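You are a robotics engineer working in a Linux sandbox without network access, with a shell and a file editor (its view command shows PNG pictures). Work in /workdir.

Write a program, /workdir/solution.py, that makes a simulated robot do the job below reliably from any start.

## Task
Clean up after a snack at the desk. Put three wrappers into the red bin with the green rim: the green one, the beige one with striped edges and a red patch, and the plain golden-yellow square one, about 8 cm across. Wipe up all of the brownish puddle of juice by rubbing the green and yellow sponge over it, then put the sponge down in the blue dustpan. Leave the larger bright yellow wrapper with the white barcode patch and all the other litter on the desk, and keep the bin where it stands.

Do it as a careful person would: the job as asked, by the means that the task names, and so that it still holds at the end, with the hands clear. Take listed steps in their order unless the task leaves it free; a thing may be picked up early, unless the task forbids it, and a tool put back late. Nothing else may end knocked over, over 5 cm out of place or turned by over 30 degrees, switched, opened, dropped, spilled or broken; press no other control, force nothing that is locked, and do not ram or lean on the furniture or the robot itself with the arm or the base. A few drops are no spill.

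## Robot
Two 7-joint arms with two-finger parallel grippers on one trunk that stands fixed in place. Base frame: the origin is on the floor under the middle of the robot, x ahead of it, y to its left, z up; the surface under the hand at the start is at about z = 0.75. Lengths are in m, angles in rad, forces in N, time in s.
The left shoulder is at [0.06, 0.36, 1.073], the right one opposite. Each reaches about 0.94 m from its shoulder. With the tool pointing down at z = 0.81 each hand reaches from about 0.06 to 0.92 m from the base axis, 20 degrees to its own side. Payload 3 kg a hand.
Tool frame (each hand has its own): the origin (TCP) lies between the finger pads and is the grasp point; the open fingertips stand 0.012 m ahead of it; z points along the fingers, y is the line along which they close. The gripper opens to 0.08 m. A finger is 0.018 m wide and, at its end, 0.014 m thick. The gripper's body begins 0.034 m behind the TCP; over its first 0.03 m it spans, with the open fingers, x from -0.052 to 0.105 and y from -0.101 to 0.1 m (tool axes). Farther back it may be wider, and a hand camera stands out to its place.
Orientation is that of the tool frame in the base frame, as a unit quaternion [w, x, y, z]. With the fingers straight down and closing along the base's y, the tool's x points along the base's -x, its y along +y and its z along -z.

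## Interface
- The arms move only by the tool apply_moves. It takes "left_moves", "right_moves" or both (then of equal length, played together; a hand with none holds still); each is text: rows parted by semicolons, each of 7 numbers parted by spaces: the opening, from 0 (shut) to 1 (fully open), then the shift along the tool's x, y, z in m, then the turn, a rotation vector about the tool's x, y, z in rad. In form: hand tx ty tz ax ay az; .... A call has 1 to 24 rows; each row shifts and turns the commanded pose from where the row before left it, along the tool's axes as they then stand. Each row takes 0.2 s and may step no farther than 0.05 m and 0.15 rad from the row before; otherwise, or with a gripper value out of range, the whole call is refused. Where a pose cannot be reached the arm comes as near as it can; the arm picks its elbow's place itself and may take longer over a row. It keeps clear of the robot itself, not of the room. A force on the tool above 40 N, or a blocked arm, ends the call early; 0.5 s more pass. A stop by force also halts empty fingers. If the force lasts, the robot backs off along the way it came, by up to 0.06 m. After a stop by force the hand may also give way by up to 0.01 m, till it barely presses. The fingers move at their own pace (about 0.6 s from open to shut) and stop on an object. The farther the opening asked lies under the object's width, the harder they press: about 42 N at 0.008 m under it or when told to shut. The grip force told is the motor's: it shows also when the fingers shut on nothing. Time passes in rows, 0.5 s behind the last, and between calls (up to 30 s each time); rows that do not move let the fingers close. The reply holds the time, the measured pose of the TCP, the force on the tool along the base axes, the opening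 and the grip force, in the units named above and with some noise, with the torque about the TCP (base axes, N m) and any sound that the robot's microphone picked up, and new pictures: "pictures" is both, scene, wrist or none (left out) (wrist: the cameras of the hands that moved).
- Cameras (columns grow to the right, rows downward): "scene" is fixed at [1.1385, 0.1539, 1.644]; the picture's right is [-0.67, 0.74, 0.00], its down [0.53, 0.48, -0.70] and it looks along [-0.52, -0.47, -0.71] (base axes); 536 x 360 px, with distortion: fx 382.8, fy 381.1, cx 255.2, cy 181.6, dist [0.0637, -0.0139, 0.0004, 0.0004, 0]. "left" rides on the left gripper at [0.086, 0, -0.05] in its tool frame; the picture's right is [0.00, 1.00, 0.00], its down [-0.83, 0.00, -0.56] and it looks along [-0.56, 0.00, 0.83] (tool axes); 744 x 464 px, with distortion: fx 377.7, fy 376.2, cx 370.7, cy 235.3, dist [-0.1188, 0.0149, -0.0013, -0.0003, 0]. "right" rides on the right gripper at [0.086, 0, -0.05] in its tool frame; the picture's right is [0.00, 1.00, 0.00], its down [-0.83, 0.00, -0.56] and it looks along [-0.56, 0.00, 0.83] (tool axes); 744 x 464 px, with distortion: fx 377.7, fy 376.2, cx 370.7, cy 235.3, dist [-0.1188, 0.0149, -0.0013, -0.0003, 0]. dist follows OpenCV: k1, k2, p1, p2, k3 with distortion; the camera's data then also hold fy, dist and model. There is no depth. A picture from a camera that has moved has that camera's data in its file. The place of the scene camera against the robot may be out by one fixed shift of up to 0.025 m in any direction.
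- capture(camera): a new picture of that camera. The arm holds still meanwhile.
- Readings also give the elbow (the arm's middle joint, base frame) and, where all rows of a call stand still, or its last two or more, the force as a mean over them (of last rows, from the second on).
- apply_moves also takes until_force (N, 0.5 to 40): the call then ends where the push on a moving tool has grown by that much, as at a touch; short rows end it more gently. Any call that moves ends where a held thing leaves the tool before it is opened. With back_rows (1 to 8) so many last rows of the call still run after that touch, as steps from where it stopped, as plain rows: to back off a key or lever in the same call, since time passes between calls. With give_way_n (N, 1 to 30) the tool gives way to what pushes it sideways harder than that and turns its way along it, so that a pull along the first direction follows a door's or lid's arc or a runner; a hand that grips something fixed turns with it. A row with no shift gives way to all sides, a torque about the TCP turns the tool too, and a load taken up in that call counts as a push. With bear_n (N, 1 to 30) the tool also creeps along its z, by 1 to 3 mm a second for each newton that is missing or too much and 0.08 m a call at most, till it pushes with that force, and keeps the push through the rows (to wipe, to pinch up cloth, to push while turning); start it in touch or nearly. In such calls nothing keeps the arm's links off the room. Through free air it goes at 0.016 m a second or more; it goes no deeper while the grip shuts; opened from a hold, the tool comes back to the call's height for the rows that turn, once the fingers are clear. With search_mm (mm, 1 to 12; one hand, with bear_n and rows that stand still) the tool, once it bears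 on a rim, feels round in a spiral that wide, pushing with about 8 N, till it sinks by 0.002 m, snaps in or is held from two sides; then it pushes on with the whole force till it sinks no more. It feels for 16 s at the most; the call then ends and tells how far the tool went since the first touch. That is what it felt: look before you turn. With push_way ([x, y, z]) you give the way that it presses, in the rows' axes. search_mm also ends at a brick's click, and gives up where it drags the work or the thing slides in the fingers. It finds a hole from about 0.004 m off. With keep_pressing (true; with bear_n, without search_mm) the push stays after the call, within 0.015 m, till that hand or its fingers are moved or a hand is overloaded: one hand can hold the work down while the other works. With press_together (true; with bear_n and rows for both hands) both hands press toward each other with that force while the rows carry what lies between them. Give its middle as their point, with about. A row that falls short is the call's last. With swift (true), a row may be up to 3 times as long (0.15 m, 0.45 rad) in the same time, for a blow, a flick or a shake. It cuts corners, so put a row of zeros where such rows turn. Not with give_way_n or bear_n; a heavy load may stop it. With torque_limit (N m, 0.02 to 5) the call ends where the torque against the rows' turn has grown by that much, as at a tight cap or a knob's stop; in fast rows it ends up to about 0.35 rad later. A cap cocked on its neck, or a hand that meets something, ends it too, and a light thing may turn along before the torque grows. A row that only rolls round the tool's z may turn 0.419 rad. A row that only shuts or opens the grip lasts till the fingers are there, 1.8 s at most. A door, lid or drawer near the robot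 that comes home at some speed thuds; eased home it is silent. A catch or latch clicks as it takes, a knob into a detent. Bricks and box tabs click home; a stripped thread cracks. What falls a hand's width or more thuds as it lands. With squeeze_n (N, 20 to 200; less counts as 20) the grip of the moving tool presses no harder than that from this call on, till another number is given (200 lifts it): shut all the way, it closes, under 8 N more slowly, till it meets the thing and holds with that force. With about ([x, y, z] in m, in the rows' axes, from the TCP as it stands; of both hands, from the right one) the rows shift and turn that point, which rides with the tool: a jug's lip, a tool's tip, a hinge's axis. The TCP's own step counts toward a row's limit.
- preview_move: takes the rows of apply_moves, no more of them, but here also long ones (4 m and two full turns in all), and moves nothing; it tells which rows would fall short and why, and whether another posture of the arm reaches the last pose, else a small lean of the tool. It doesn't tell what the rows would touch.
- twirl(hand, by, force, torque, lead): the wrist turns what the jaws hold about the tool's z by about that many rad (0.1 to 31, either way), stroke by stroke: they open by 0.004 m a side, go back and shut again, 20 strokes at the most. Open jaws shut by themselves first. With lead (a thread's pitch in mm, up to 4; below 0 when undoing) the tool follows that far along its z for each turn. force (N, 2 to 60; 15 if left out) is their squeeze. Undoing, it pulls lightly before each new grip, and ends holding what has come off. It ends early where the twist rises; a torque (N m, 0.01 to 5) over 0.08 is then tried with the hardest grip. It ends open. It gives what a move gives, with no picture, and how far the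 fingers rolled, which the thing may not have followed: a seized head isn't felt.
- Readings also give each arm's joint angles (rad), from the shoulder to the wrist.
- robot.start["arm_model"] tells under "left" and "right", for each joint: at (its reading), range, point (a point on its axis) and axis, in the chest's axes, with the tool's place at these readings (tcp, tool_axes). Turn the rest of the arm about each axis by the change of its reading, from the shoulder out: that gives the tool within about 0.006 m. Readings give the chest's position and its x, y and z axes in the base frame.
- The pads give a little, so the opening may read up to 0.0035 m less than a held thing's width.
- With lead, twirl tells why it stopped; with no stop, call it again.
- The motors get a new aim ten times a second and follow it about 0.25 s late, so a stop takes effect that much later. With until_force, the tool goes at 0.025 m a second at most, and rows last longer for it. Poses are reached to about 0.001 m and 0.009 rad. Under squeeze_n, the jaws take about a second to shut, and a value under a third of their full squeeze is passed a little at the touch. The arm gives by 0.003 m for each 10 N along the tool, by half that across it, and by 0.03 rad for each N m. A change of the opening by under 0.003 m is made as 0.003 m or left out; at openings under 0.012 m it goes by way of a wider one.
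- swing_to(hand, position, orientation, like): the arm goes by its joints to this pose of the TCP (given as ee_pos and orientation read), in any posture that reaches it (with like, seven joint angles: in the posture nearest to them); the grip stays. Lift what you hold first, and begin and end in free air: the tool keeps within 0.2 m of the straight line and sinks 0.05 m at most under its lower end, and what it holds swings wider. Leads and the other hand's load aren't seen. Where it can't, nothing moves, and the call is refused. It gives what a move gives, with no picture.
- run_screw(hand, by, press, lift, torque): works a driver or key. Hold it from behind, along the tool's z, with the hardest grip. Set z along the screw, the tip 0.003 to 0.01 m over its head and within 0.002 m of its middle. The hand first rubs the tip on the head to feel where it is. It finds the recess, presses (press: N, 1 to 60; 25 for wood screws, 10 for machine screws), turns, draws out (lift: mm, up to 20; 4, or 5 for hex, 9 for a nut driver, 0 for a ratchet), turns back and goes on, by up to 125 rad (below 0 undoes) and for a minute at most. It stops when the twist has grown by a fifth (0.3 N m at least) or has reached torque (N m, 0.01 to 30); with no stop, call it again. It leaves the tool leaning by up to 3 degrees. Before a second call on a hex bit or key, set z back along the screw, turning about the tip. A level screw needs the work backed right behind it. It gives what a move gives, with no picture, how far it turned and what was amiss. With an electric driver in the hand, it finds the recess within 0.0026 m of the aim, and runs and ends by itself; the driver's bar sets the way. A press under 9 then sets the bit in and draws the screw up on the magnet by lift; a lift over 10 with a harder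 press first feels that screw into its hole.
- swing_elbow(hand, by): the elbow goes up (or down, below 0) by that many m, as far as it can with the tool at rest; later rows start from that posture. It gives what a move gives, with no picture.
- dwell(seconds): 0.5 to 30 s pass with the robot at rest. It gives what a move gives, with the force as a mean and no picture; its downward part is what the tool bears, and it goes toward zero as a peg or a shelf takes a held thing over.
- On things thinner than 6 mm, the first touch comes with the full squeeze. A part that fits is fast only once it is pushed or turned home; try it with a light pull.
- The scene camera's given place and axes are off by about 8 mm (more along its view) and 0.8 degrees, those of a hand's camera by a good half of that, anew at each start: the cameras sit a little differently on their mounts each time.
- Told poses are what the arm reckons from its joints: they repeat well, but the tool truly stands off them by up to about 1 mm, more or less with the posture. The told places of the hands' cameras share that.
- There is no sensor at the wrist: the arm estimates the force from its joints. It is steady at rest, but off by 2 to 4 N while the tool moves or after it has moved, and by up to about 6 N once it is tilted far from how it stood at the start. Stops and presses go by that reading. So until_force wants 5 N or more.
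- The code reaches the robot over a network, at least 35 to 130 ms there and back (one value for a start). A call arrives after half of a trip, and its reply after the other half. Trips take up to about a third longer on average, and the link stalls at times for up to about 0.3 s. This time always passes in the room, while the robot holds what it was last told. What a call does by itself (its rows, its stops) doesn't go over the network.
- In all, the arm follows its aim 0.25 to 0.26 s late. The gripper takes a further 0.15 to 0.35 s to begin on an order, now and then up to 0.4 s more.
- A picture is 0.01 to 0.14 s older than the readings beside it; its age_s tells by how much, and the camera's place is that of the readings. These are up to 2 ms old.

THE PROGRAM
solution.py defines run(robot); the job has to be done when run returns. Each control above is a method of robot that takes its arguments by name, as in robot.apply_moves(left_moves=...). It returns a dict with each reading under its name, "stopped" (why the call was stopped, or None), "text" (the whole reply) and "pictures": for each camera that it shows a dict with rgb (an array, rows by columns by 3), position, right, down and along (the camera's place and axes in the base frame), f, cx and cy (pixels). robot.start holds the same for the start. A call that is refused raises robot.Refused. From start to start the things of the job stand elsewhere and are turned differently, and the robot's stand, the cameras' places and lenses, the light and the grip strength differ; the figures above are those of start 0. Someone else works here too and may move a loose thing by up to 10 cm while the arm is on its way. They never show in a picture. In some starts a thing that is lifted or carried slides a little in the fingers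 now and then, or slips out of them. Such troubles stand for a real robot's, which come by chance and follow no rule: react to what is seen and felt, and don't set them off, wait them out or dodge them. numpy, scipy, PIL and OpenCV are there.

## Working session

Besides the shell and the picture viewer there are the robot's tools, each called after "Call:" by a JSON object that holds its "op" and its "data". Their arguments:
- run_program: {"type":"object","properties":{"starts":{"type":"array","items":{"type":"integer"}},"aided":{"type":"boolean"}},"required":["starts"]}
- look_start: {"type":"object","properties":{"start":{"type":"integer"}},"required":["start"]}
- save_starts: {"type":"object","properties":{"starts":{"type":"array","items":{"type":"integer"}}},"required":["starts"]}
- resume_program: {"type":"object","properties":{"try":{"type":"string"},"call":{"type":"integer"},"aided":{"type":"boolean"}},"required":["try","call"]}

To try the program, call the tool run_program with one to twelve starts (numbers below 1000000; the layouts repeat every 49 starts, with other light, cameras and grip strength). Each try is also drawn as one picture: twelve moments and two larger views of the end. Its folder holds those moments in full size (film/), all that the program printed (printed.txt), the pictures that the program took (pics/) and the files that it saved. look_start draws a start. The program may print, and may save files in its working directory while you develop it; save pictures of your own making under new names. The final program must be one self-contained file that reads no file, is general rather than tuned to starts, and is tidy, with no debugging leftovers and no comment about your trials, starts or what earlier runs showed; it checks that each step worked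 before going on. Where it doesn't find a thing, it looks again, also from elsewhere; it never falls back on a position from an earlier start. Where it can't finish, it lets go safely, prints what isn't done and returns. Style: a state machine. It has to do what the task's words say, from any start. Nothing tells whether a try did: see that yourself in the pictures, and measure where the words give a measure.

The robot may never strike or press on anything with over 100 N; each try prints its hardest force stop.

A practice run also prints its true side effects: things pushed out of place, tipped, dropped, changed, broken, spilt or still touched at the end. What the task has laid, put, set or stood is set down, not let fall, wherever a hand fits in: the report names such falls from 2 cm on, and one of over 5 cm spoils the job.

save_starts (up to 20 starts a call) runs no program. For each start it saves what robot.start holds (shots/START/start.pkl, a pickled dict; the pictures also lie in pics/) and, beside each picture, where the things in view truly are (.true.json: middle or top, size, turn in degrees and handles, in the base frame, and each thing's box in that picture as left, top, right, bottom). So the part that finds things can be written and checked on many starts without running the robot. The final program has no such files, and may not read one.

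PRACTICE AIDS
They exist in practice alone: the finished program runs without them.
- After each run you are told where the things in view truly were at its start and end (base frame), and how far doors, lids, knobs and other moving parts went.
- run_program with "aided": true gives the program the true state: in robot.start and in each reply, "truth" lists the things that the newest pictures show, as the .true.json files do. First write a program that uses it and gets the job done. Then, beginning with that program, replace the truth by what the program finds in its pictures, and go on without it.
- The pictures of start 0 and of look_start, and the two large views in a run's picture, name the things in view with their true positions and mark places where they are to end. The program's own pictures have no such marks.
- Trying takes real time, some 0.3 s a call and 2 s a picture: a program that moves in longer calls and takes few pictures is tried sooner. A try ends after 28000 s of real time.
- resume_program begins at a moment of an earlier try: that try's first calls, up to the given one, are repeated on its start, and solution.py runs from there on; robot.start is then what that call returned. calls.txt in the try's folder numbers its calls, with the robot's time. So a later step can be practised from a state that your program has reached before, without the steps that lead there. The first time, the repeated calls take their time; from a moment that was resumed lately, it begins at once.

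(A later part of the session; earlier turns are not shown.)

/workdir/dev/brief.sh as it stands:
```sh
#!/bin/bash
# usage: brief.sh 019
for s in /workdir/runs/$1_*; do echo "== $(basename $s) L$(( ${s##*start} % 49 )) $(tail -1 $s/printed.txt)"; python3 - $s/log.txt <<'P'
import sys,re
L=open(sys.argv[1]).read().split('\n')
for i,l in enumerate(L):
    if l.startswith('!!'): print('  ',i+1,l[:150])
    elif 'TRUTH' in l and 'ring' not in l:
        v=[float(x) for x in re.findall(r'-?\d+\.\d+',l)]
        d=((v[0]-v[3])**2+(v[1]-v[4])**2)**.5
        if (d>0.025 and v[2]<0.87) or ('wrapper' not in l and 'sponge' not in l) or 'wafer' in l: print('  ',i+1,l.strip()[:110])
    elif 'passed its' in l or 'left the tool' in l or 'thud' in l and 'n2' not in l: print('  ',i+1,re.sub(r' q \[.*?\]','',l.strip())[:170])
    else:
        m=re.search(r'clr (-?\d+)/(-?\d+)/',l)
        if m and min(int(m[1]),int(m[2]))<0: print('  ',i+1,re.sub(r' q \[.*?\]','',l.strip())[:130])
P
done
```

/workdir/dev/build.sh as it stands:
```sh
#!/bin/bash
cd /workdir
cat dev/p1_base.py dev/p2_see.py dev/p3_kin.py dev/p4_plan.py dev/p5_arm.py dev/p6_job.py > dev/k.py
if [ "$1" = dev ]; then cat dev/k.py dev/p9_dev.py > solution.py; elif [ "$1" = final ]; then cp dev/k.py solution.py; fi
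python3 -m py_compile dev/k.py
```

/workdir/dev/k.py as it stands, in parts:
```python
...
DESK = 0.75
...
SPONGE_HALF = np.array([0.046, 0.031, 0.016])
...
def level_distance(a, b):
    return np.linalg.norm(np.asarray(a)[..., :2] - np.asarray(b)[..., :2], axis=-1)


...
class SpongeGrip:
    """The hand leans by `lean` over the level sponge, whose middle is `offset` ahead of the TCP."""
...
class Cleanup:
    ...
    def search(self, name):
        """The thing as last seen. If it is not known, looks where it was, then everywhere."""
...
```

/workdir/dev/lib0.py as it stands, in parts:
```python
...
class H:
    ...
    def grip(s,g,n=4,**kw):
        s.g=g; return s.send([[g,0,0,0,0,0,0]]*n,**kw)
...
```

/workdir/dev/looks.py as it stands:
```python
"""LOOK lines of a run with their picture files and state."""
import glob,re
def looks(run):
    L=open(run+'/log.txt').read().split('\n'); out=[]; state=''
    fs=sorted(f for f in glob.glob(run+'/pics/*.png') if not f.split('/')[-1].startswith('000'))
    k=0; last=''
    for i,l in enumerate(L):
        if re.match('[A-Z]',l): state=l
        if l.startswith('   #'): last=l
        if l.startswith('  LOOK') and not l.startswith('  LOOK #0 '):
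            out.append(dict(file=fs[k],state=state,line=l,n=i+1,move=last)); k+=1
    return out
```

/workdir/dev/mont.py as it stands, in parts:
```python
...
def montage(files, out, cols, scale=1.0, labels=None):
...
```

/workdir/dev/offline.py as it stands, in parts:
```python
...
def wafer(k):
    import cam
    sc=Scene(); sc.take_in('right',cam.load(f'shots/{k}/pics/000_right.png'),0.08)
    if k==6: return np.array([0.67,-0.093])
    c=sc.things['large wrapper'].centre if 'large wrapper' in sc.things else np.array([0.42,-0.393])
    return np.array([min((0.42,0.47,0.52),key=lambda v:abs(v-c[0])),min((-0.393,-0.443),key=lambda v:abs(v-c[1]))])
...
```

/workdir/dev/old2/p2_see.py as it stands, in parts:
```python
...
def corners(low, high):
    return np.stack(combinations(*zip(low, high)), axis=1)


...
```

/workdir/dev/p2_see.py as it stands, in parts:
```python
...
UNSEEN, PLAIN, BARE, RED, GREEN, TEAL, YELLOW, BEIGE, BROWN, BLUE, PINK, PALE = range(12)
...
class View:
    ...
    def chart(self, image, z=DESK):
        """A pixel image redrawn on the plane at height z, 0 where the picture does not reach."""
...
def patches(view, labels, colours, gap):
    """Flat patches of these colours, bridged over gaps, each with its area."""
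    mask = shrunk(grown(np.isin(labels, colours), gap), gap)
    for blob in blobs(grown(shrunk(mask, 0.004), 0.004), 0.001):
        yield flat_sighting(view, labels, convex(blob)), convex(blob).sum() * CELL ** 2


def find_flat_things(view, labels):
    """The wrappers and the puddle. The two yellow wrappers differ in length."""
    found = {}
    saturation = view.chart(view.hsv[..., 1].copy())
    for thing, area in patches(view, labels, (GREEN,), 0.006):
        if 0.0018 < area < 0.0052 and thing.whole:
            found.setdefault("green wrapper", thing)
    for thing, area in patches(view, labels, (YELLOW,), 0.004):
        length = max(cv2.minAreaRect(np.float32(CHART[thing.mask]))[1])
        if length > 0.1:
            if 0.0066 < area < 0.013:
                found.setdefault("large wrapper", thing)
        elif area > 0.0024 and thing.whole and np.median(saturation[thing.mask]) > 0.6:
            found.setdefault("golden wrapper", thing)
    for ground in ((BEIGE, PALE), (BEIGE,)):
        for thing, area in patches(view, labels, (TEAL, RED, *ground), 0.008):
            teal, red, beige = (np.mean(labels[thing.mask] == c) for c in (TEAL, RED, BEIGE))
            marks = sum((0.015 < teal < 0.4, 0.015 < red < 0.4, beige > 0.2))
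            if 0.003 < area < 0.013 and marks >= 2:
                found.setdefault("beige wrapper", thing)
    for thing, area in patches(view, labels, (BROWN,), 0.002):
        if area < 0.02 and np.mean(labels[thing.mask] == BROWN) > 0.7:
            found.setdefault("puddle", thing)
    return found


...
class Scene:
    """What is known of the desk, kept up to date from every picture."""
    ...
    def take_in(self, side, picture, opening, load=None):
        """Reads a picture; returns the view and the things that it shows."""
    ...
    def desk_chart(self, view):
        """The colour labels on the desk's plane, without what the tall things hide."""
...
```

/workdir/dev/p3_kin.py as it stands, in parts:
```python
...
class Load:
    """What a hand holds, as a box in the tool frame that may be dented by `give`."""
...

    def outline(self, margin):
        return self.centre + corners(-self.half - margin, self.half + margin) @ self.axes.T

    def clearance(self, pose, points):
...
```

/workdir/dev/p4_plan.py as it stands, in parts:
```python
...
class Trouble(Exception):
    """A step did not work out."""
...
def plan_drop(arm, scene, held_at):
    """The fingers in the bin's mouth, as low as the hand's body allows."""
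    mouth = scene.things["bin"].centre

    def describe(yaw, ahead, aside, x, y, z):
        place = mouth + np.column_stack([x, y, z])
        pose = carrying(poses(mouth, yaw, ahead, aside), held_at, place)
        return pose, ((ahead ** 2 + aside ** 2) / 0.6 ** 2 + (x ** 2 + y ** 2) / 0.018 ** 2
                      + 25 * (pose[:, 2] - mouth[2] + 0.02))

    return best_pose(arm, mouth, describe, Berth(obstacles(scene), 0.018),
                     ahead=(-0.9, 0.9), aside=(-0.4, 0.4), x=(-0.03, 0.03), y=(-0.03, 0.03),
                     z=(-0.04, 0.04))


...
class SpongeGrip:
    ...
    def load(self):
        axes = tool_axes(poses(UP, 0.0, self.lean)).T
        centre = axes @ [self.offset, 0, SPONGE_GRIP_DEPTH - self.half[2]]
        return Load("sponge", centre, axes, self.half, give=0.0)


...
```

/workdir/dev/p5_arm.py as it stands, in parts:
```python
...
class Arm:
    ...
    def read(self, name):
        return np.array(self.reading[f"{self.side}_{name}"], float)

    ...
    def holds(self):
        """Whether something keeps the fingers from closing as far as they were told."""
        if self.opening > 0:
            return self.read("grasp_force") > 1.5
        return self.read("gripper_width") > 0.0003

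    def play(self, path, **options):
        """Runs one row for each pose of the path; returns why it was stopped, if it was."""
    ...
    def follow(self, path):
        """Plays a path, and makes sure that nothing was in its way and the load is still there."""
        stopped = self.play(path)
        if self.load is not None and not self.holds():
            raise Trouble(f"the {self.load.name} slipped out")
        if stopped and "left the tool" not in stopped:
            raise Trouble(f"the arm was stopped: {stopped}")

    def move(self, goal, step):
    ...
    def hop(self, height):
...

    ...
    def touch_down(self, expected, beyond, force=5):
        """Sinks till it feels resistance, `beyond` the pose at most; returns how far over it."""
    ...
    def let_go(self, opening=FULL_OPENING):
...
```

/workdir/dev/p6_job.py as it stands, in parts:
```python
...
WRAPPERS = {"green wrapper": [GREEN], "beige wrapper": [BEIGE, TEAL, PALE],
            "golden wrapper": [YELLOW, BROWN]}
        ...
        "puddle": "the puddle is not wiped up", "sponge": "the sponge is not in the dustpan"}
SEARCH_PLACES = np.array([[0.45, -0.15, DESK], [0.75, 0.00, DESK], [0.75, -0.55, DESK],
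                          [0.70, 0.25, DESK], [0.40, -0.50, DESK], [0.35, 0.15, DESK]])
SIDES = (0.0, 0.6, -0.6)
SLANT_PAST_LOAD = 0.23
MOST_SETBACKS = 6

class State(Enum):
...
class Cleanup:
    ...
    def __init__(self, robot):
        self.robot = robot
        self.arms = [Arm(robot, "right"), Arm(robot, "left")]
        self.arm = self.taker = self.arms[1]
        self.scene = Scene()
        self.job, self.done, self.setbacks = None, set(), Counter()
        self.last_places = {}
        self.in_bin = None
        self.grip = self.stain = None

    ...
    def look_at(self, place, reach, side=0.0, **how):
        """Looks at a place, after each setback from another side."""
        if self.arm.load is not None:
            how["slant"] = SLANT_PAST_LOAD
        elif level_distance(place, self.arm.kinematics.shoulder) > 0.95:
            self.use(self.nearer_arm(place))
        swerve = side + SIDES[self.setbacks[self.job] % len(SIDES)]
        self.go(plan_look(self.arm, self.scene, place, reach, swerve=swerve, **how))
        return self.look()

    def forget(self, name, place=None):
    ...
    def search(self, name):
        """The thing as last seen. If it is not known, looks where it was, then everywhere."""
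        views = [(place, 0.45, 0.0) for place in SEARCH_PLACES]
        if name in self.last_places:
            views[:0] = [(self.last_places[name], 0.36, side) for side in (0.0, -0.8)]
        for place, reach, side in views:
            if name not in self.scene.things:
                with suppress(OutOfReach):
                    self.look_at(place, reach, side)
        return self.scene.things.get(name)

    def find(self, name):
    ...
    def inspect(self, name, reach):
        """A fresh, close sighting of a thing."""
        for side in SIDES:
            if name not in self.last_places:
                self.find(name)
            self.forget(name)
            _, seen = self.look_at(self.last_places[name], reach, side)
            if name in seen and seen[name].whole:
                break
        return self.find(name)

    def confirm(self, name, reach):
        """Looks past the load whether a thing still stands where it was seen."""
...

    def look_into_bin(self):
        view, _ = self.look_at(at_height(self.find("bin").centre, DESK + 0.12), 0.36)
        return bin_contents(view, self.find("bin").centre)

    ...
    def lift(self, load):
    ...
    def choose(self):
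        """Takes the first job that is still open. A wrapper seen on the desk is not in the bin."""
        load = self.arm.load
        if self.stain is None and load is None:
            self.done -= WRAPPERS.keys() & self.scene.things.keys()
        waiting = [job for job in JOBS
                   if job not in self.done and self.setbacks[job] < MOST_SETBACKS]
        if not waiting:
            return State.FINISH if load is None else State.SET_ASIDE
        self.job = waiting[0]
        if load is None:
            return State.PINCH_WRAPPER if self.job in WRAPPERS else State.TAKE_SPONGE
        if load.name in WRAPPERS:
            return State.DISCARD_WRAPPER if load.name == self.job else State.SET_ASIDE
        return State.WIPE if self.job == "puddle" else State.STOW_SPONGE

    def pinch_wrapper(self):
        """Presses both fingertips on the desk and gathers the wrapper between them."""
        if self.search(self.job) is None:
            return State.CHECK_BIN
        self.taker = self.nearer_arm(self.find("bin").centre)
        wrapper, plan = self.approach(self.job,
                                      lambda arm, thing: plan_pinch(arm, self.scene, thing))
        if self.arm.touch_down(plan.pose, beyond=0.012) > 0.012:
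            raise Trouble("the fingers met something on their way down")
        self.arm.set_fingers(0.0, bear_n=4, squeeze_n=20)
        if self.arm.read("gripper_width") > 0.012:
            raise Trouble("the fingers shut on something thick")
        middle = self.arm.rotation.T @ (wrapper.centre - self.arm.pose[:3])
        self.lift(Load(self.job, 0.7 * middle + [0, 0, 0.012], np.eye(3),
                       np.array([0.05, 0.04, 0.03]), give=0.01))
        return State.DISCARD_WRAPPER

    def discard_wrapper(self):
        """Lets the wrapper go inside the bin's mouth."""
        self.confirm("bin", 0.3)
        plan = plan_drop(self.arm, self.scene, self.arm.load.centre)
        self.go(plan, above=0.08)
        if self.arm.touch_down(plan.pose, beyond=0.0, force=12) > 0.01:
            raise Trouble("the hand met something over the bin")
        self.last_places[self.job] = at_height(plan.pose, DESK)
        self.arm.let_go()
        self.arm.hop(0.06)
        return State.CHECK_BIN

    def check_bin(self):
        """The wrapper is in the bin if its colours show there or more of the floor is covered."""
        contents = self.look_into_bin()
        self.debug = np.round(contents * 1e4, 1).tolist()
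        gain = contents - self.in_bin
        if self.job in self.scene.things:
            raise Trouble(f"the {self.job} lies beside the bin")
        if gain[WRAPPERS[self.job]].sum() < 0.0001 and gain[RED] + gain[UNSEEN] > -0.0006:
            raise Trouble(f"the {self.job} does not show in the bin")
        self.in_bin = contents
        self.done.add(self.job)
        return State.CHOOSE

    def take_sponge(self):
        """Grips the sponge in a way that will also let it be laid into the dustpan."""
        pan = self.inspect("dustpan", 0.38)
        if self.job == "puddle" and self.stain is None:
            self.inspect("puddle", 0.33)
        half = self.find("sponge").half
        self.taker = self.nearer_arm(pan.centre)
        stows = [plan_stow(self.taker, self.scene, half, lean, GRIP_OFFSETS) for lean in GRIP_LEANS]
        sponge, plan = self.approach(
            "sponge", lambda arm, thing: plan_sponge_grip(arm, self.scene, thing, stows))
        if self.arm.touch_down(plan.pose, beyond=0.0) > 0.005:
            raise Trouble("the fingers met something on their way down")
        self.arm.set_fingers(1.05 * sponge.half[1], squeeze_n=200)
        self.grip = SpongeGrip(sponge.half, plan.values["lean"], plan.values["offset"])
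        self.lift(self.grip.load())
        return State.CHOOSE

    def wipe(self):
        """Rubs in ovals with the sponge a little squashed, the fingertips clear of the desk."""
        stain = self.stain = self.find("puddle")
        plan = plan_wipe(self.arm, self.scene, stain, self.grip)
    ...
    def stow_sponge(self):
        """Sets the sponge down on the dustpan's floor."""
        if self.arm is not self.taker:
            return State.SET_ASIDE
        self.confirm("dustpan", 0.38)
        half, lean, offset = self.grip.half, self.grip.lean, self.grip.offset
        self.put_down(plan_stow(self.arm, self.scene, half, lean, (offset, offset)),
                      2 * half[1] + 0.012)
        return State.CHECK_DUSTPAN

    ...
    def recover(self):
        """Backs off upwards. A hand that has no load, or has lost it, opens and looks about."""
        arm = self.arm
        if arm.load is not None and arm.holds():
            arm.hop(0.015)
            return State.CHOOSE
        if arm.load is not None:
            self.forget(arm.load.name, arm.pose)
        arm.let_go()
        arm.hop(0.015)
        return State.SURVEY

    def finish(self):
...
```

```bash
cd /workdir; python3 - <<'E'
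def sub(p,*pairs):
    s=open(p).read()
    for a,b in pairs:
        assert s.count(a)==1,(p,a,s.count(a))
        s=s.replace(a,b)
    open(p,'w').write(s)
sub('dev/p3_kin.py',('''    def outline(self, margin):
        return self.centre + corners(-self.half - margin, self.half + margin) @ self.axes.T
''','''    def outline(self):
        half = self.half + 0.006 - self.give
        return self.centre + corners(-half, half) @ self.axes.T
'''))
sub('dev/p2_see.py',('''        if 0.0018 < area < 0.0052 and thing.whole:
''','''        if 0.0018 < area < 0.007 and thing.whole and np.mean(even[thing.mask]) < 0.6:
'''),('''    saturation = view.chart(view.hsv[..., 1].copy())
''','''    saturation, even = view.chart(view.hsv[..., 1].copy()), view.chart(view.smooth)
'''))
sub('dev/p4_plan.py',("z=(-0.04, 0.04))","z=(-0.046, 0.04))"))
sub('dev/p5_arm.py',('''        stopped = self.play(path)
        if self.load is not None and not self.holds():
            raise Trouble(f"the {self.load.name} slipped out")
        if stopped and "left the tool" not in stopped:
            raise Trouble(f"the arm was stopped: {stopped}")
''','''        stopped = self.play(path) or ""
        slipped = "left the tool" in stopped
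        # One layer of foil is too thin to show in the opening.
        if self.load is not None and not self.holds() and (slipped or self.opening > 0):
            name, self.load = self.load.name, None
            raise Trouble(f"the {name} slipped out")
        if stopped and not slipped:
            raise Trouble(f"the arm was stopped: {stopped}")
'''))
sub('dev/p6_job.py',
('''SEARCH_PLACES = np.array([[0.45, -0.15, DESK], [0.75, 0.00, DESK], [0.75, -0.55, DESK],
                          [0.70, 0.25, DESK], [0.40, -0.50, DESK], [0.35, 0.15, DESK]])
''','''# The places to search, as x, y and how far off the vertical to look at them.
SEARCH_PLACES = [(0.50, -0.10, 0.0), (0.90, 0.00, 0.5), (0.80, -0.55, 0.3),
                 (0.70, 0.25, 0.2), (0.40, -0.50, 0.0), (0.35, 0.15, 0.0)]
'''),
('''SLANT_PAST_LOAD = 0.23
''','''SLANT_PAST_WRAPPER = 0.33
SLANT_PAST_SPONGE = 0.23
FIRM_GRIP = 5.5
'''),
('''        self.in_bin = None
''','''        self.in_bin, self.in_bin_before = None, {}
'''),
('''        if self.arm.load is not None:
            how["slant"] = SLANT_PAST_LOAD
        elif''','''        load = self.arm.load
        if load is not None:
            how["slant"] = SLANT_PAST_SPONGE if load.name == "sponge" else SLANT_PAST_WRAPPER
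        elif'''),
('''        views = [(place, 0.45, 0.0) for place in SEARCH_PLACES]
        if name in self.last_places:
            views[:0] = [(self.last_places[name], 0.36, side) for side in (0.0, -0.8)]
        for place, reach, side in views:
            if name not in self.scene.things:
                with suppress(OutOfReach):
                    self.look_at(place, reach, side)
''','''        views = [(np.array([x, y, DESK]), 0.5, 0.0, tilt) for x, y, tilt in SEARCH_PLACES]
        if name in self.last_places:
            views[:0] = [(self.last_places[name], 0.36, side, 0.0) for side in (0.0, -0.8)]
        for place, reach, side, tilt in views:
            if name not in self.scene.things:
                with suppress(OutOfReach):
                    self.look_at(place, reach, side, tilt=tilt)
'''),
('''        for side in SIDES:
            if name in self.look_at(self.find(name).centre, reach, side)[1]:
                return
''','''        for side, more in zip(SIDES, (0.0, 0.08, 0.12)):
            if name in self.look_at(self.find(name).centre, reach + more, side)[1]:
                return
'''),
('''        self.lift(Load(self.job, 0.7 * middle + [0, 0, 0.012], np.eye(3),
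                       np.array([0.05, 0.04, 0.03]), give=0.01))''','''        self.lift(Load(self.job, 0.7 * middle + [0, 0, 0.018], np.eye(3),
                       np.array([0.05, 0.04, 0.022]), give=0.012))'''),
('self.confirm("bin", 0.3)','self.confirm("bin", 0.24)'),
('self.confirm("dustpan", 0.38)','self.confirm("dustpan", 0.3)'),
('''        gain = contents - self.in_bin
''','''        gain = contents - self.in_bin_before.setdefault(self.job, self.in_bin)
'''),
('''        pan = self.inspect("dustpan", 0.38)
        if self.job == "puddle" and self.stain is None:
            self.inspect("puddle", 0.33)
''','''        pan = self.inspect("dustpan", 0.38)
        if self.job == "puddle" and self.stain is None:
            self.inspect("puddle", 0.36)
            if self.strays():
                return State.CHOOSE
'''),
('''        self.lift(self.grip.load())
''','''        self.lift(self.grip.load())
        if self.arm.read("grasp_force") < FIRM_GRIP and self.setbacks[self.job] < 2:
            self.arm.touch_down(plan.pose, beyond=0.0)
            self.arm.let_go()
            raise Trouble("the sponge is badly gripped")
'''),
('''        if self.stain is None and load is None:
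            self.done -= WRAPPERS.keys() & self.scene.things.keys()
''','''        if self.stain is None and load is None:
            self.done -= self.strays()
'''),
('''    def look_into_bin(self):''','''    def strays(self):
        """The wrappers that were thought to be in the bin and have been seen on the desk since."""
        return self.done & WRAPPERS.keys() & self.scene.things.keys()

    def look_into_bin(self):'''),
('''        """Takes the first job that is still open. A wrapper seen on the desk is not in the bin."""''','''        """Takes the first job that is still open."""'''),
('''        """Backs off upwards. A hand that has no load, or has lost it, opens and looks about."""
        arm = self.arm
        if arm.load is not None and arm.holds():
            arm.hop(0.015)
            return State.CHOOSE
        if arm.load is not None:
            self.forget(arm.load.name, arm.pose)
        arm.let_go()
        arm.hop(0.015)
        return State.SURVEY
''','''        """Backs off upwards. A hand that has no load, or has lost it, opens and looks about."""
        if self.arm.load is None:
            self.arm.let_go()
        self.arm.hop(0.015)
        return State.SURVEY if self.arm.load is None else State.CHOOSE
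'''),
)
E
dev/build.sh dev; cat > /tmp/c7.py <<'E'
import sys,glob,json,re; sys.path.insert(0,'dev')
from evalsee import *
from looks import looks
load_=Load('x',np.array([0,0,0.028]),np.eye(3),np.array([0.05,0.04,0.022]),0.012)
for r in sorted(glob.glob('runs/019_*')):
    seenw=set(); sc=Scene(); o=r[5:]
    for side in ('right','left'): sc.take_in(side,load(r+'/pics/000_%s.png'%side),0.08)
    for l in looks(r):
        side='right' if 'right' in l['file'] else 'left'
        if l['state'].startswith('DISCARD') and l['state'].split()[1] not in seenw:
            seenw.add(l['state'].split()[1]); v,seen=sc.take_in(side,load(l['file']),0.001,load_)
            o+=' '+(str(seen['bin'].centre[:2].round(3))+' %.3f'%seen['bin'].doubt if 'bin' in seen else 'NONE')
    print(o)
# evenness of green wrapper vs sponge
ev={'w':[],'s':[]}
for r in sorted(glob.glob('runs/019_*'))[::2]+sorted(glob.glob('runs/017_*')):
    sc=Scene(); sc.take_in('right',load(r+'/pics/000_right.png'),0.08)
    for l in looks(r)[:14]:
        if 'right' in l['file'] and 'w0.080' in l['move']:
            v,seen=sc.take_in('right',load(l['file']),0.08); L=sc.desk_chart(v); e=v.chart(v.smooth)
            for t,a in patches(v,L,(GREEN,),0.006):
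                if a>0.0018 and t.whole:
                    sp='sponge' in sc.things and level_distance(t.centre,sc.things['sponge'].centre)<0.04
                    ev['s' if sp else 'w'].append((a,e[t.mask].mean()))
for k_,v in ev.items(): print(k_,len(v),np.percentile(v,[0,5,50,95,100],axis=0).T.round(4))
E
python3 /tmp/c7.py
```

```text
019_start1471 [ 0.675 -0.252] 0.016 [ 0.677 -0.251] 0.016 [ 0.675 -0.252] 0.016
019_start1476 [0.926 0.053] 0.012 [0.926 0.054] 0.012 [0.929 0.052] 0.013
019_start1477 [ 0.696 -0.289] 0.017 [ 0.696 -0.289] 0.017 [ 0.696 -0.289] 0.017
019_start1479 [ 0.778 -0.252] 0.014 [ 0.777 -0.252] 0.014 [ 0.78  -0.251] 0.014
019_start1484 [ 0.743 -0.298] 0.017 [ 0.742 -0.299] 0.017 [ 0.744 -0.3  ] 0.017
019_start1490 [ 0.744 -0.279] 0.013 [ 0.745 -0.279] 0.013 [ 0.745 -0.279] 0.013
019_start1491 [ 0.826 -0.262] 0.014 [ 0.824 -0.261] 0.014 [ 0.826 -0.263] 0.014
019_start1492 [ 0.783 -0.239] 0.015 [ 0.783 -0.239] 0.016 [ 0.782 -0.238] 0.015
019_start1497 [ 0.721 -0.272] 0.017 [ 0.72  -0.273] 0.017 [ 0.719 -0.273] 0.017
019_start1498 [ 0.78  -0.236] 0.016 [ 0.781 -0.237] 0.016 [ 0.782 -0.236] 0.016
019_start1512 [ 0.758 -0.279] 0.016 [ 0.757 -0.28 ] 0.017 [ 0.757 -0.28 ] 0.016
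019_start1515 [ 0.679 -0.251] 0.014 [ 0.678 -0.251] 0.015 [ 0.679 -0.251] 0.015
w 14 [[0.004  0.004  0.0044 0.0045 0.0045]
 [0.     0.0052 0.076  0.1103 0.1235]]
s 11 [[0.007  0.007  0.0072 0.0085 0.0088]
 [0.6078 0.6352 0.7424 0.8636 0.8673]]
```

```bash
cd /workdir; sed -i 's/np.mean(even\[thing.mask\]) < 0.6/np.mean(even[thing.mask]) < 0.4/' dev/p2_see.py; dev/build.sh dev
```

```text
(no output)
```

Call:
{"op": "run_program", "data": {"starts": [1479,1512], "aided": true}}

```text
start 1479: the program ran to its end; ended at 203 s after 92 calls; force stops 0; side effects: none; picture: runs/020_start1479/film.png
truly, at the start (base frame, m): toffee wrapper middle [0.348, -0.041, 0.757], turned 160.0 degrees; red bin middle [0.78, -0.25, 0.849], turned -90.0 degrees; pea snack wrapper middle [0.461, 0.022, 0.755], turned 69.0 degrees; cake wrapper middle [0.82, -0.023, 0.754], turned 101.0 degrees; sponge middle [0.61, -0.203, 0.766]; desk dustpan middle [0.858, -0.535, 0.778], turned 75.0 degrees; green bin ring middle [0.78, -0.25, 0.938], turned -90.0 degrees; wafer wrapper middle [0.52, -0.393, 0.756], turned -39.0 degrees
truly, at the end (base frame, m): toffee wrapper middle [0.778, -0.258, 0.777]; red bin middle [0.78, -0.25, 0.849], turned -90.0 degrees; pea snack wrapper middle [0.742, -0.247, 0.759]; cake wrapper middle [0.774, -0.24, 0.764]; sponge middle [0.842, -0.591, 0.769], turned 43.0 degrees; desk dustpan middle [0.858, -0.535, 0.778], turned 75.0 degrees
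t=203 calls=92 cpu=28

start 1512: the program ran to its end; ended at 197 s after 85 calls; force stops 0; side effects: none; picture: runs/020_start1512/film.png
truly, at the start (base frame, m): toffee wrapper middle [0.338, -0.03, 0.757], turned 118.0 degrees; red bin middle [0.76, -0.28, 0.849], turned 88.0 degrees; pea snack wrapper middle [0.662, 0.014, 0.755], turned -174.0 degrees; cake wrapper middle [0.811, 0.013, 0.754], turned -45.0 degrees; sponge middle [0.565, -0.143, 0.766]; desk dustpan middle [0.851, -0.532, 0.778], turned -162.0 degrees
truly, at the end (base frame, m): toffee wrapper middle [0.72, -0.265, 0.776]; red bin middle [0.76, -0.28, 0.849], turned 88.0 degrees; pea snack wrapper middle [0.792, -0.283, 0.758]; cake wrapper middle [0.764, -0.279, 0.762]; sponge middle [0.887, -0.521, 0.769], turned -161.0 degrees; desk dustpan middle [0.851, -0.532, 0.778], turned -162.0 degrees
t=197 calls=85 cpu=25
```

View /workdir/runs/020_start1479/film.png

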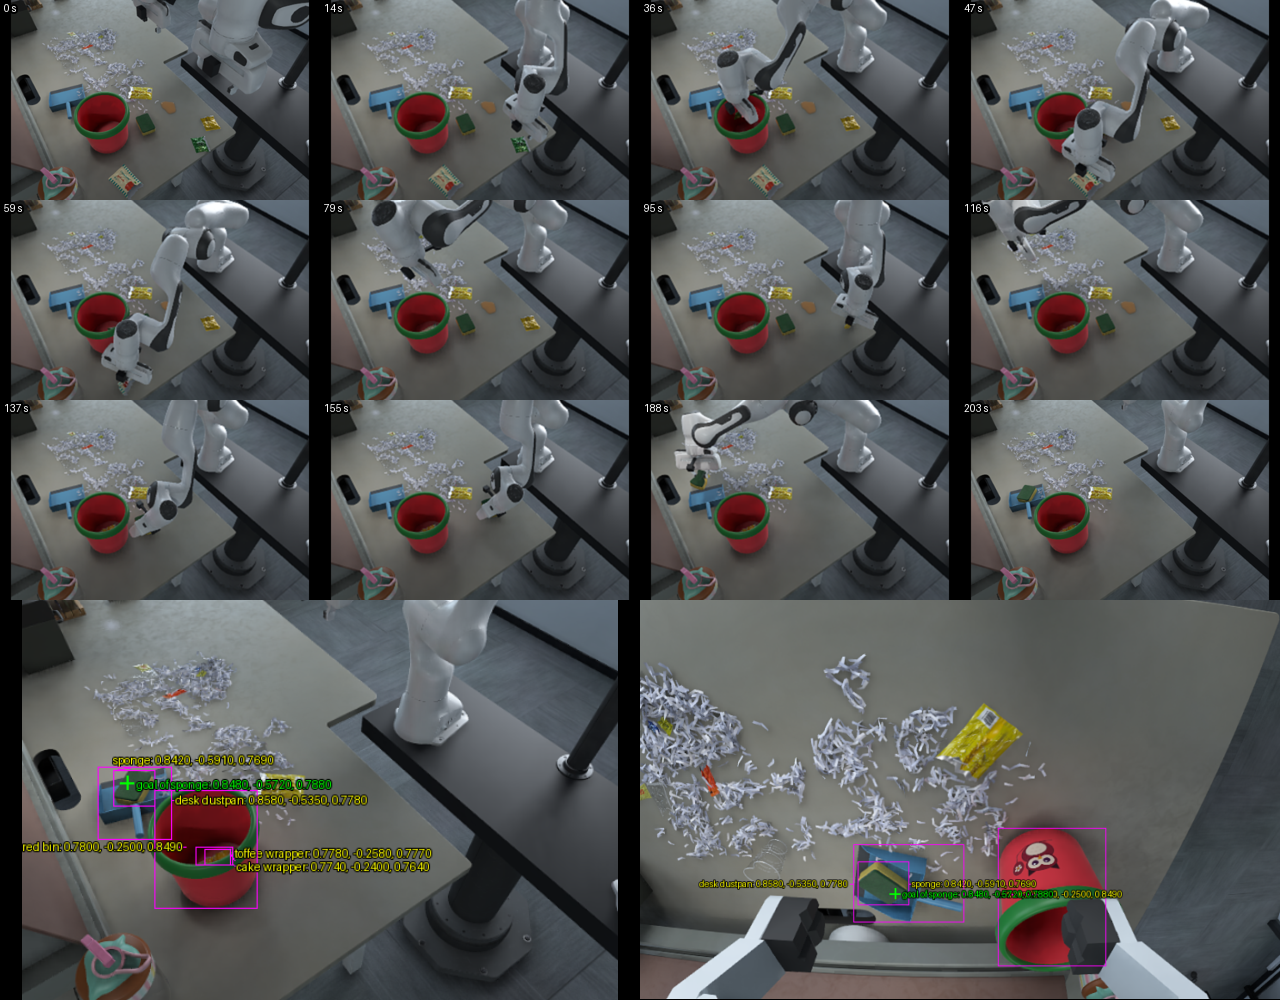

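```bash
cd /workdir; dev/brief.sh 020; sed 's/ q \[[^]]*\]//' runs/020_start1479/log.txt | cut -c1-150 | grep -v "^   #" | head -90
```

```text
== 020_start1479 L9 t=203 calls=92 cpu=28
   115 #63 t134.8 r n7 [0.613 -0.189 0.776 1.609 0.078 -0.481] F [-0 -0 0] w0.0800 g0 clr -6/73/73 {'until_force': 5}
   117 #64 t136.9 r n2 [0.613 -0.189 0.777 1.607 0.086 -0.475] F [-1 -0 3] w0.0320 g10 clr -1/73/73 {'squeeze_n': 200} stopped in row 2: the held thing left the tool
   118 #65 t138.4 r n2 [0.613 -0.189 0.778 1.607 0.086 -0.475] F [-0 -1 2] w0.0340 g9 clr -1/73/74 {'squeeze_n': 200}
== 020_start1512 L42 t=197 calls=85 cpu=25
   115 #63 t134.9 r n7 [0.554 -0.138 0.777 -0.315 0.307 -0.091] F [-1 -2 1] w0.0802 g0 clr -6/99/99 {'until_force': 5}
START None t0
  LOOK #0 right eye [0.38 -0.35 1.22] | bin[0.778 -0.255] e5 part, rail[0.998 -0.229], dustpan[0.842 -0.588] e6, sponge[0.610 -0.207] e4, green[0.467 
  LOOK #0 left eye [0.45 0.07 1.31] | bin[0.782 -0.249] e2, tumbler[1.040 -0.087], dustpan[0.845 -0.584] e1 part, sponge[0.612 -0.203] e2, large[0.521
SURVEY None t4
  plan_look r cost 0.0 [0.696 -0.227 1.294 0.077 0.097 0.021] {'ahead': 0.099, 'aside': 0.014, 'further': 1.0} 0.3s
  LOOK #3 right eye [0.60 -0.23 1.34] | bin[0.778 -0.253] e3, tumbler[1.032 -0.087], dustpan[0.840 -0.588] e7, rail[1.002 -0.142], beige[0.819 -0.030]
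  plan_look r cost 0.3 [0.726 -0.262 1.140 0.108 -0.248 -0.011] {'ahead': -0.248, 'aside': 0.016, 'further': 1.003} 0.3s
  LOOK #5 right eye [0.65 -0.27 1.21] | bin[0.778 -0.252] e3, dustpan[0.841 -0.589] e7, rail[1.010 -0.260], sponge[0.610 -0.205] e2, beige[0.814 -0.00
PINCH_WRAPPER green wrapper t10
  plan_pinch r cost 0.0 [0.467 0.010 0.764 0.092 0.002 0.000] {'lean': 0.002, 'ahead': 0.0, 'aside': -0.0} 0.3s
  plan_hover r cost 0.0 [0.467 0.009 0.874 0.092 0.002 0.000] {'x': 0.0, 'y': -0.0, 'z': 0.11} 0.2s
  LOOK #7 right eye [0.38 0.01 0.93] | green[0.464 0.016] e7, large[0.758 0.465] e891 part
  plan_pinch r cost 0.0 [0.464 0.016 0.764 0.096 -0.004 -0.000] {'lean': -0.004, 'ahead': -0.0, 'aside': -0.0} 0.3s
      TRUTH pea snack wrapper [0.460 0.023 0.753] -> [0.461 0.017 0.762]
DISCARD_WRAPPER green wrapper t25
  plan_look r cost 0.2 [0.790 -0.251 1.124 0.104 -0.014 -0.001] {'ahead': -0.014, 'aside': 0.001, 'further': 0.978} 0.3s
  LOOK #14 right eye [0.70 -0.25 1.18] | bin[0.776 -0.252] e4 part, tumbler[1.026 -0.078] e6 part, dustpan[0.841 -0.586] e5, rail[1.244 -0.394]
  plan_drop r cost 0.2 [0.778 -0.253 0.939 0.106 0.030 0.012] {'ahead': 0.031, 'aside': 0.009, 'x': 0.001, 'y': -0.001, 'z': -0.041} 0.3s
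      TRUTH pea snack wrapper [0.774 -0.253 0.933] -> [0.741 -0.244 0.761]
CHECK_BIN green wrapper t39
  plan_look r cost 0.2 [0.726 -0.258 1.138 0.117 -0.246 -0.032] {'ahead': -0.248, 'aside': -0.003, 'further': 0.999} 0.3s
  LOOK #20 right eye [0.65 -0.26 1.21] | bin[0.778 -0.252] e3, dustpan[0.841 -0.588] e6, rail[1.011 -0.251], sponge[0.611 -0.205] e2, beige[0.814 -0.0
  DEBUG [0.0, 3.9, 0.0, 173.2, 2.8, 0.0, 0.7, 0.2, 0.6, 0.0, 0.0, 0.1]
PINCH_WRAPPER beige wrapper t41
  plan_pinch r cost 0.8 [0.815 -0.033 0.765 0.447 0.163 0.078] {'lean': 0.18, 'ahead': -0.001, 'aside': 0.004} 0.4s
  plan_hover r cost 0.3 [0.808 -0.008 0.878 0.447 0.163 0.078] {'x': -0.007, 'y': 0.026, 'z': 0.113} 0.3s
  LOOK #23 right eye [0.72 -0.04 0.91] | beige[0.818 -0.026] e4
  plan_pinch r cost 0.5 [0.813 -0.026 0.765 0.563 0.179 0.113] {'lean': 0.211, 'ahead': -0.002, 'aside': 0.003} 0.5s
      TRUTH cake wrapper [0.821 -0.024 0.753] -> [0.820 -0.023 0.760]
DISCARD_WRAPPER beige wrapper t59
  plan_look r cost 0.2 [0.787 -0.246 1.129 0.277 -0.005 -0.026] {'ahead': -0.012, 'aside': -0.023, 'further': 1.002} 0.3s
  LOOK #31 right eye [0.70 -0.26 1.18] | bin[0.777 -0.252] e4 part, dustpan[0.840 -0.586] e6, rail[1.058 -0.371]
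  plan_drop r cost 0.1 [0.778 -0.251 0.936 0.260 -0.014 0.008] {'ahead': -0.012, 'aside': 0.011, 'x': -0.001, 'y': 0.001, 'z': -0.045} 0.3s
      TRUTH cake wrapper [0.779 -0.246 0.917] -> [0.772 -0.243 0.766]
CHECK_BIN beige wrapper t77
  plan_look r cost 0.3 [0.731 -0.255 1.128 0.222 -0.241 -0.088] {'ahead': -0.255, 'aside': -0.033, 'further': 0.968} 0.3s
  LOOK #37 right eye [0.66 -0.26 1.20] | bin[0.778 -0.252] e3, dustpan[0.843 -0.589] e6, rail[1.005 -0.360], sponge[0.611 -0.206] e3
  DEBUG [0.0, 11.3, 0.0, 158.8, 0.0, 0.0, 0.0, 6.2, 3.0, 0.0, 0.0, 2.2]
PINCH_WRAPPER golden wrapper t79
  plan_look r cost 0.1 [0.503 -0.101 1.164 0.417 -0.460 -0.197] {'ahead': -0.5, 'aside': 0.006, 'further': 1.002} 0.3s
  LOOK #39 right eye [0.45 -0.12 1.25] | sponge[0.611 -0.206] e3, large[0.518 -0.388] e5, golden[0.353 -0.040] e5, puddle[0.451 -0.234]
  plan_pinch r cost 0.0 [0.353 -0.040 0.764 0.430 -0.002 -0.001] {'lean': -0.003, 'ahead': 0.0, 'aside': 0.0} 0.3s
  plan_hover r cost 0.0 [0.353 -0.039 0.874 0.430 -0.002 -0.001] {'x': 0.0, 'y': 0.0, 'z': 0.11} 0.2s
  LOOK #41 right eye [0.27 -0.07 0.93] | golden[0.348 -0.038] e3, puddle[0.446 -0.210] part
  plan_pinch r cost 0.0 [0.348 -0.037 0.764 0.416 0.009 0.004] {'lean': 0.01, 'ahead': 0.0, 'aside': 0.001} 0.3s
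      TRUTH toffee wrapper [0.348 -0.041 0.757] -> [0.350 -0.041 0.754]
      TRUTH toffee wrapper [0.350 -0.041 0.754] -> [0.351 -0.037 0.763]
DISCARD_WRAPPER golden wrapper t96
  plan_look r cost 0.2 [0.787 -0.242 1.127 0.331 -0.007 -0.044] {'ahead': -0.021, 'aside': -0.04, 'further': 0.994} 0.3s
  LOOK #48 right eye [0.70 -0.26 1.18] | bin[0.776 -0.252] e4 part, dustpan[0.839 -0.586] e6 part
  plan_drop r cost 0.2 [0.774 -0.250 0.934 0.244 -0.001 -0.009] {'ahead': -0.003, 'aside': -0.008, 'x': -0.005, 'y': 0.002, 'z': -0.046} 0.3s
      TRUTH toffee wrapper [0.774 -0.250 0.930] -> [0.778 -0.260 0.777]
      TRUTH cake wrapper [0.772 -0.242 0.766] -> [0.774 -0.240 0.764]
CHECK_BIN golden wrapper t111
  plan_look r cost 0.3 [0.727 -0.249 1.133 0.228 -0.236 -0.113] {'ahead': -0.256, 'aside': -0.057, 'further': 0.983} 0.3s
  LOOK #54 right eye [0.66 -0.26 1.20] | bin[0.777 -0.252] e3, dustpan[0.841 -0.588] e6, rail[1.005 -0.370], sponge[0.611 -0.206] e3
  DEBUG [0.0, 9.6, 0.0, 153.2, 0.0, 0.0, 4.2, 0.6, 11.6, 0.0, 0.1, 2.2]
TAKE_SPONGE puddle t113
  plan_look r cost 0.4 [0.763 -0.563 1.035 -0.100 -0.184 -0.048] {'ahead': -0.179, 'aside': -0.066, 'further': 1.009} 0.3s
  LOOK #56 right eye [0.69 -0.55 1.10] | dustpan[0.841 -0.587] e5
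  plan_look r cost 0.1 [0.466 -0.228 1.026 0.189 -0.488 -0.109] {'ahead': -0.5, 'aside': -0.015, 'further': 1.007} 0.3s
  LOOK #58 right eye [0.41 -0.23 1.11] | sponge[0.610 -0.207] e4, large[0.518 -0.390] e4, puddle[0.451 -0.234]
  plan_sponge_grip r cost 5.2 [0.613 -0.195 0.776 1.566 0.143 -0.481] {'lean': -0.48, 'offset': -0.011, 'roll': -0.145} 0.4s
  plan_sponge_grip l cost 6.3 [0.613 -0.194 0.776 -1.578 0.185 -0.481] {'lean': 0.48, 'offset': 0.012, 'roll': 0.188} 0.4s
  plan_hover r cost 0.7 [0.595 -0.172 0.916 1.566 0.143 -0.481] {'x': -0.019, 'y': 0.023, 'z': 0.14} 0.3s
  LOOK #60 right eye [0.58 -0.23 1.00] | sponge[0.611 -0.205] e2, puddle[0.457 -0.232]
  plan_sponge_grip r cost 4.6 [0.614 -0.190 0.776 1.609 0.078 -0.477] {'lean': -0.48, 'offset': -0.015, 'roll': -0.06} 0.4s
      TRUTH sponge [0.610 -0.203 0.766] -> [0.613 -0.203 0.767]
WIPE puddle t139
  plan_wipe r cost 0.6 [0.457 -0.217 0.776 1.571 -0.000 -0.480] {} 0.4s
CHECK_PUDDLE puddle t167
  plan_look r cost 0.1 [0.521 -0.200 0.871 0.447 -0.216 -0.105] {'ahead': -0.24, 'aside': -0.001, 'further': 1.001} 0.3s
  LOOK #75 right eye [0.45 -0.23 0.94] | 
  plan_look r cost 0.1 [0.517 -0.165 0.874 0.824 -0.146 -0.166] {'ahead': -0.221, 'aside': -0.005, 'further': 1.008} 0.3s
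  LOOK #77 right eye [0.46 -0.21 0.94] | 
  DEBUG (0, 62, 1012)
STOW_SPONGE sponge t172
  plan_look r cost 0.4 [0.830 -0.579 1.004 -0.162 0.101 -0.039] {'ahead': 0.106, 'aside': -0.022, 'further': 1.039} 0.4s
  LOOK #80 right eye [0.74 -0.56 1.04] | 
  plan_look r cost 0.2 [0.820 -0.556 1.059 0.316 0.072 -0.096] {'ahead': 0.038, 'aside': -0.114, 'further': 0.975} 0.3s
  LOOK #82 right eye [0.73 -0.57 1.11] | 
  plan_look r cost 0.3 [0.795 -0.594 1.101 -0.786 0.113 0.038] {'ahead': 0.053, 'aside': 0.107, 'further': 0.988} 0.3s
  LOOK #84 right eye [0.73 -0.53 1.15] | dustpan[0.844 -0.584] e1 part
  plan_stow r cost 2.1 [0.832 -0.599 0.780 -2.195 0.291 0.374] {'x': 0.0, 'y': 0.001, 'tilt': 0.007, 'roll': 0.018, 'offset': -0.015} 0.4s
  plan_hover r cost 0.2 [0.832 -0.599 0.890 -2.195 0.291 0.374] {'x': 0.0, 'y': -0.0, 'z': 0.11} 0.3s
CHECK_DUSTPAN sponge t195
  plan_look r cost 0.6 [0.768 -0.579 1.003 -0.542 -0.120 0.142] {'ahead': -0.176, 'aside': 0.06, 'further': 1.024} 0.3s
  LOOK #91 right eye [0.70 -0.54 1.07] | dustpan[0.842 -0.585] e3, sponge[0.842 -0.592] e1
FINISH sponge t199
```

```bash
cd /workdir; cat > /tmp/c8.py <<'E'
import sys,glob,json,re; sys.path.insert(0,'dev')
from evalsee import *
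from looks import looks
r='runs/020_start1479'; ims=[]
sc=Scene(); sc.take_in('right',load(r+'/pics/000_right.png'),0.08)
g=SpongeGrip(SPONGE_HALF,-0.48,-0.015).load()
for l in looks(r):
    n=int(re.search(r'#(\d+)',l['line'])[1])
    if n in (7,14,75,80,82,84):
        v,seen=sc.take_in('right',load(l['file']),0.08 if n==7 else 0.001 if n==14 else 0.034,g if n>70 else None)
        im=cv2.imread(l['file']); im[~v.free]//=2; ims.append(im)
montage(ims,'view/a.png',3,0.65)
E
python3 /tmp/c8.py; grep -h -o "rail\[[0-9.]*" runs/020_start1479/log.txt | tr '\n' ' '; for r in runs/019*; do grep -o "rail\[[0-9.]*" $r/log.txt | cut -c6- | head -24 | tr '\n' ' '; echo; done
```

```text
rail[0.998 rail[1.002 rail[1.010 rail[1.244 rail[1.011 rail[1.058 rail[1.005 rail[1.005 0.886 
1.141 1.158 1.154 
0.906 0.906 1.241 0.910 0.906 1.193 0.910 0.906 1.185 0.910 1.192 0.906 
0.998 1.002 1.002 1.230 1.244 1.022 1.244 1.022 1.240 1.244 1.023 1.002 
0.950 0.950 0.950 1.242 1.246 0.950 0.958 1.232 0.950 0.950 
0.952 0.958 1.240 0.958 1.231 0.958 1.240 0.907 0.958 
0.974 1.002 0.994 1.245 1.182 0.998 1.245 
0.998 1.002 1.001 1.239 0.926 0.998 1.213 1.015 
0.887 0.892 0.894 0.894 0.894 
0.946 0.950 0.950 
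0.957 0.954 0.950 0.950 0.950 
0.907 0.906 1.177 0.906 1.205 0.906 1.168 0.915 0.906 1.239 0.915 
```

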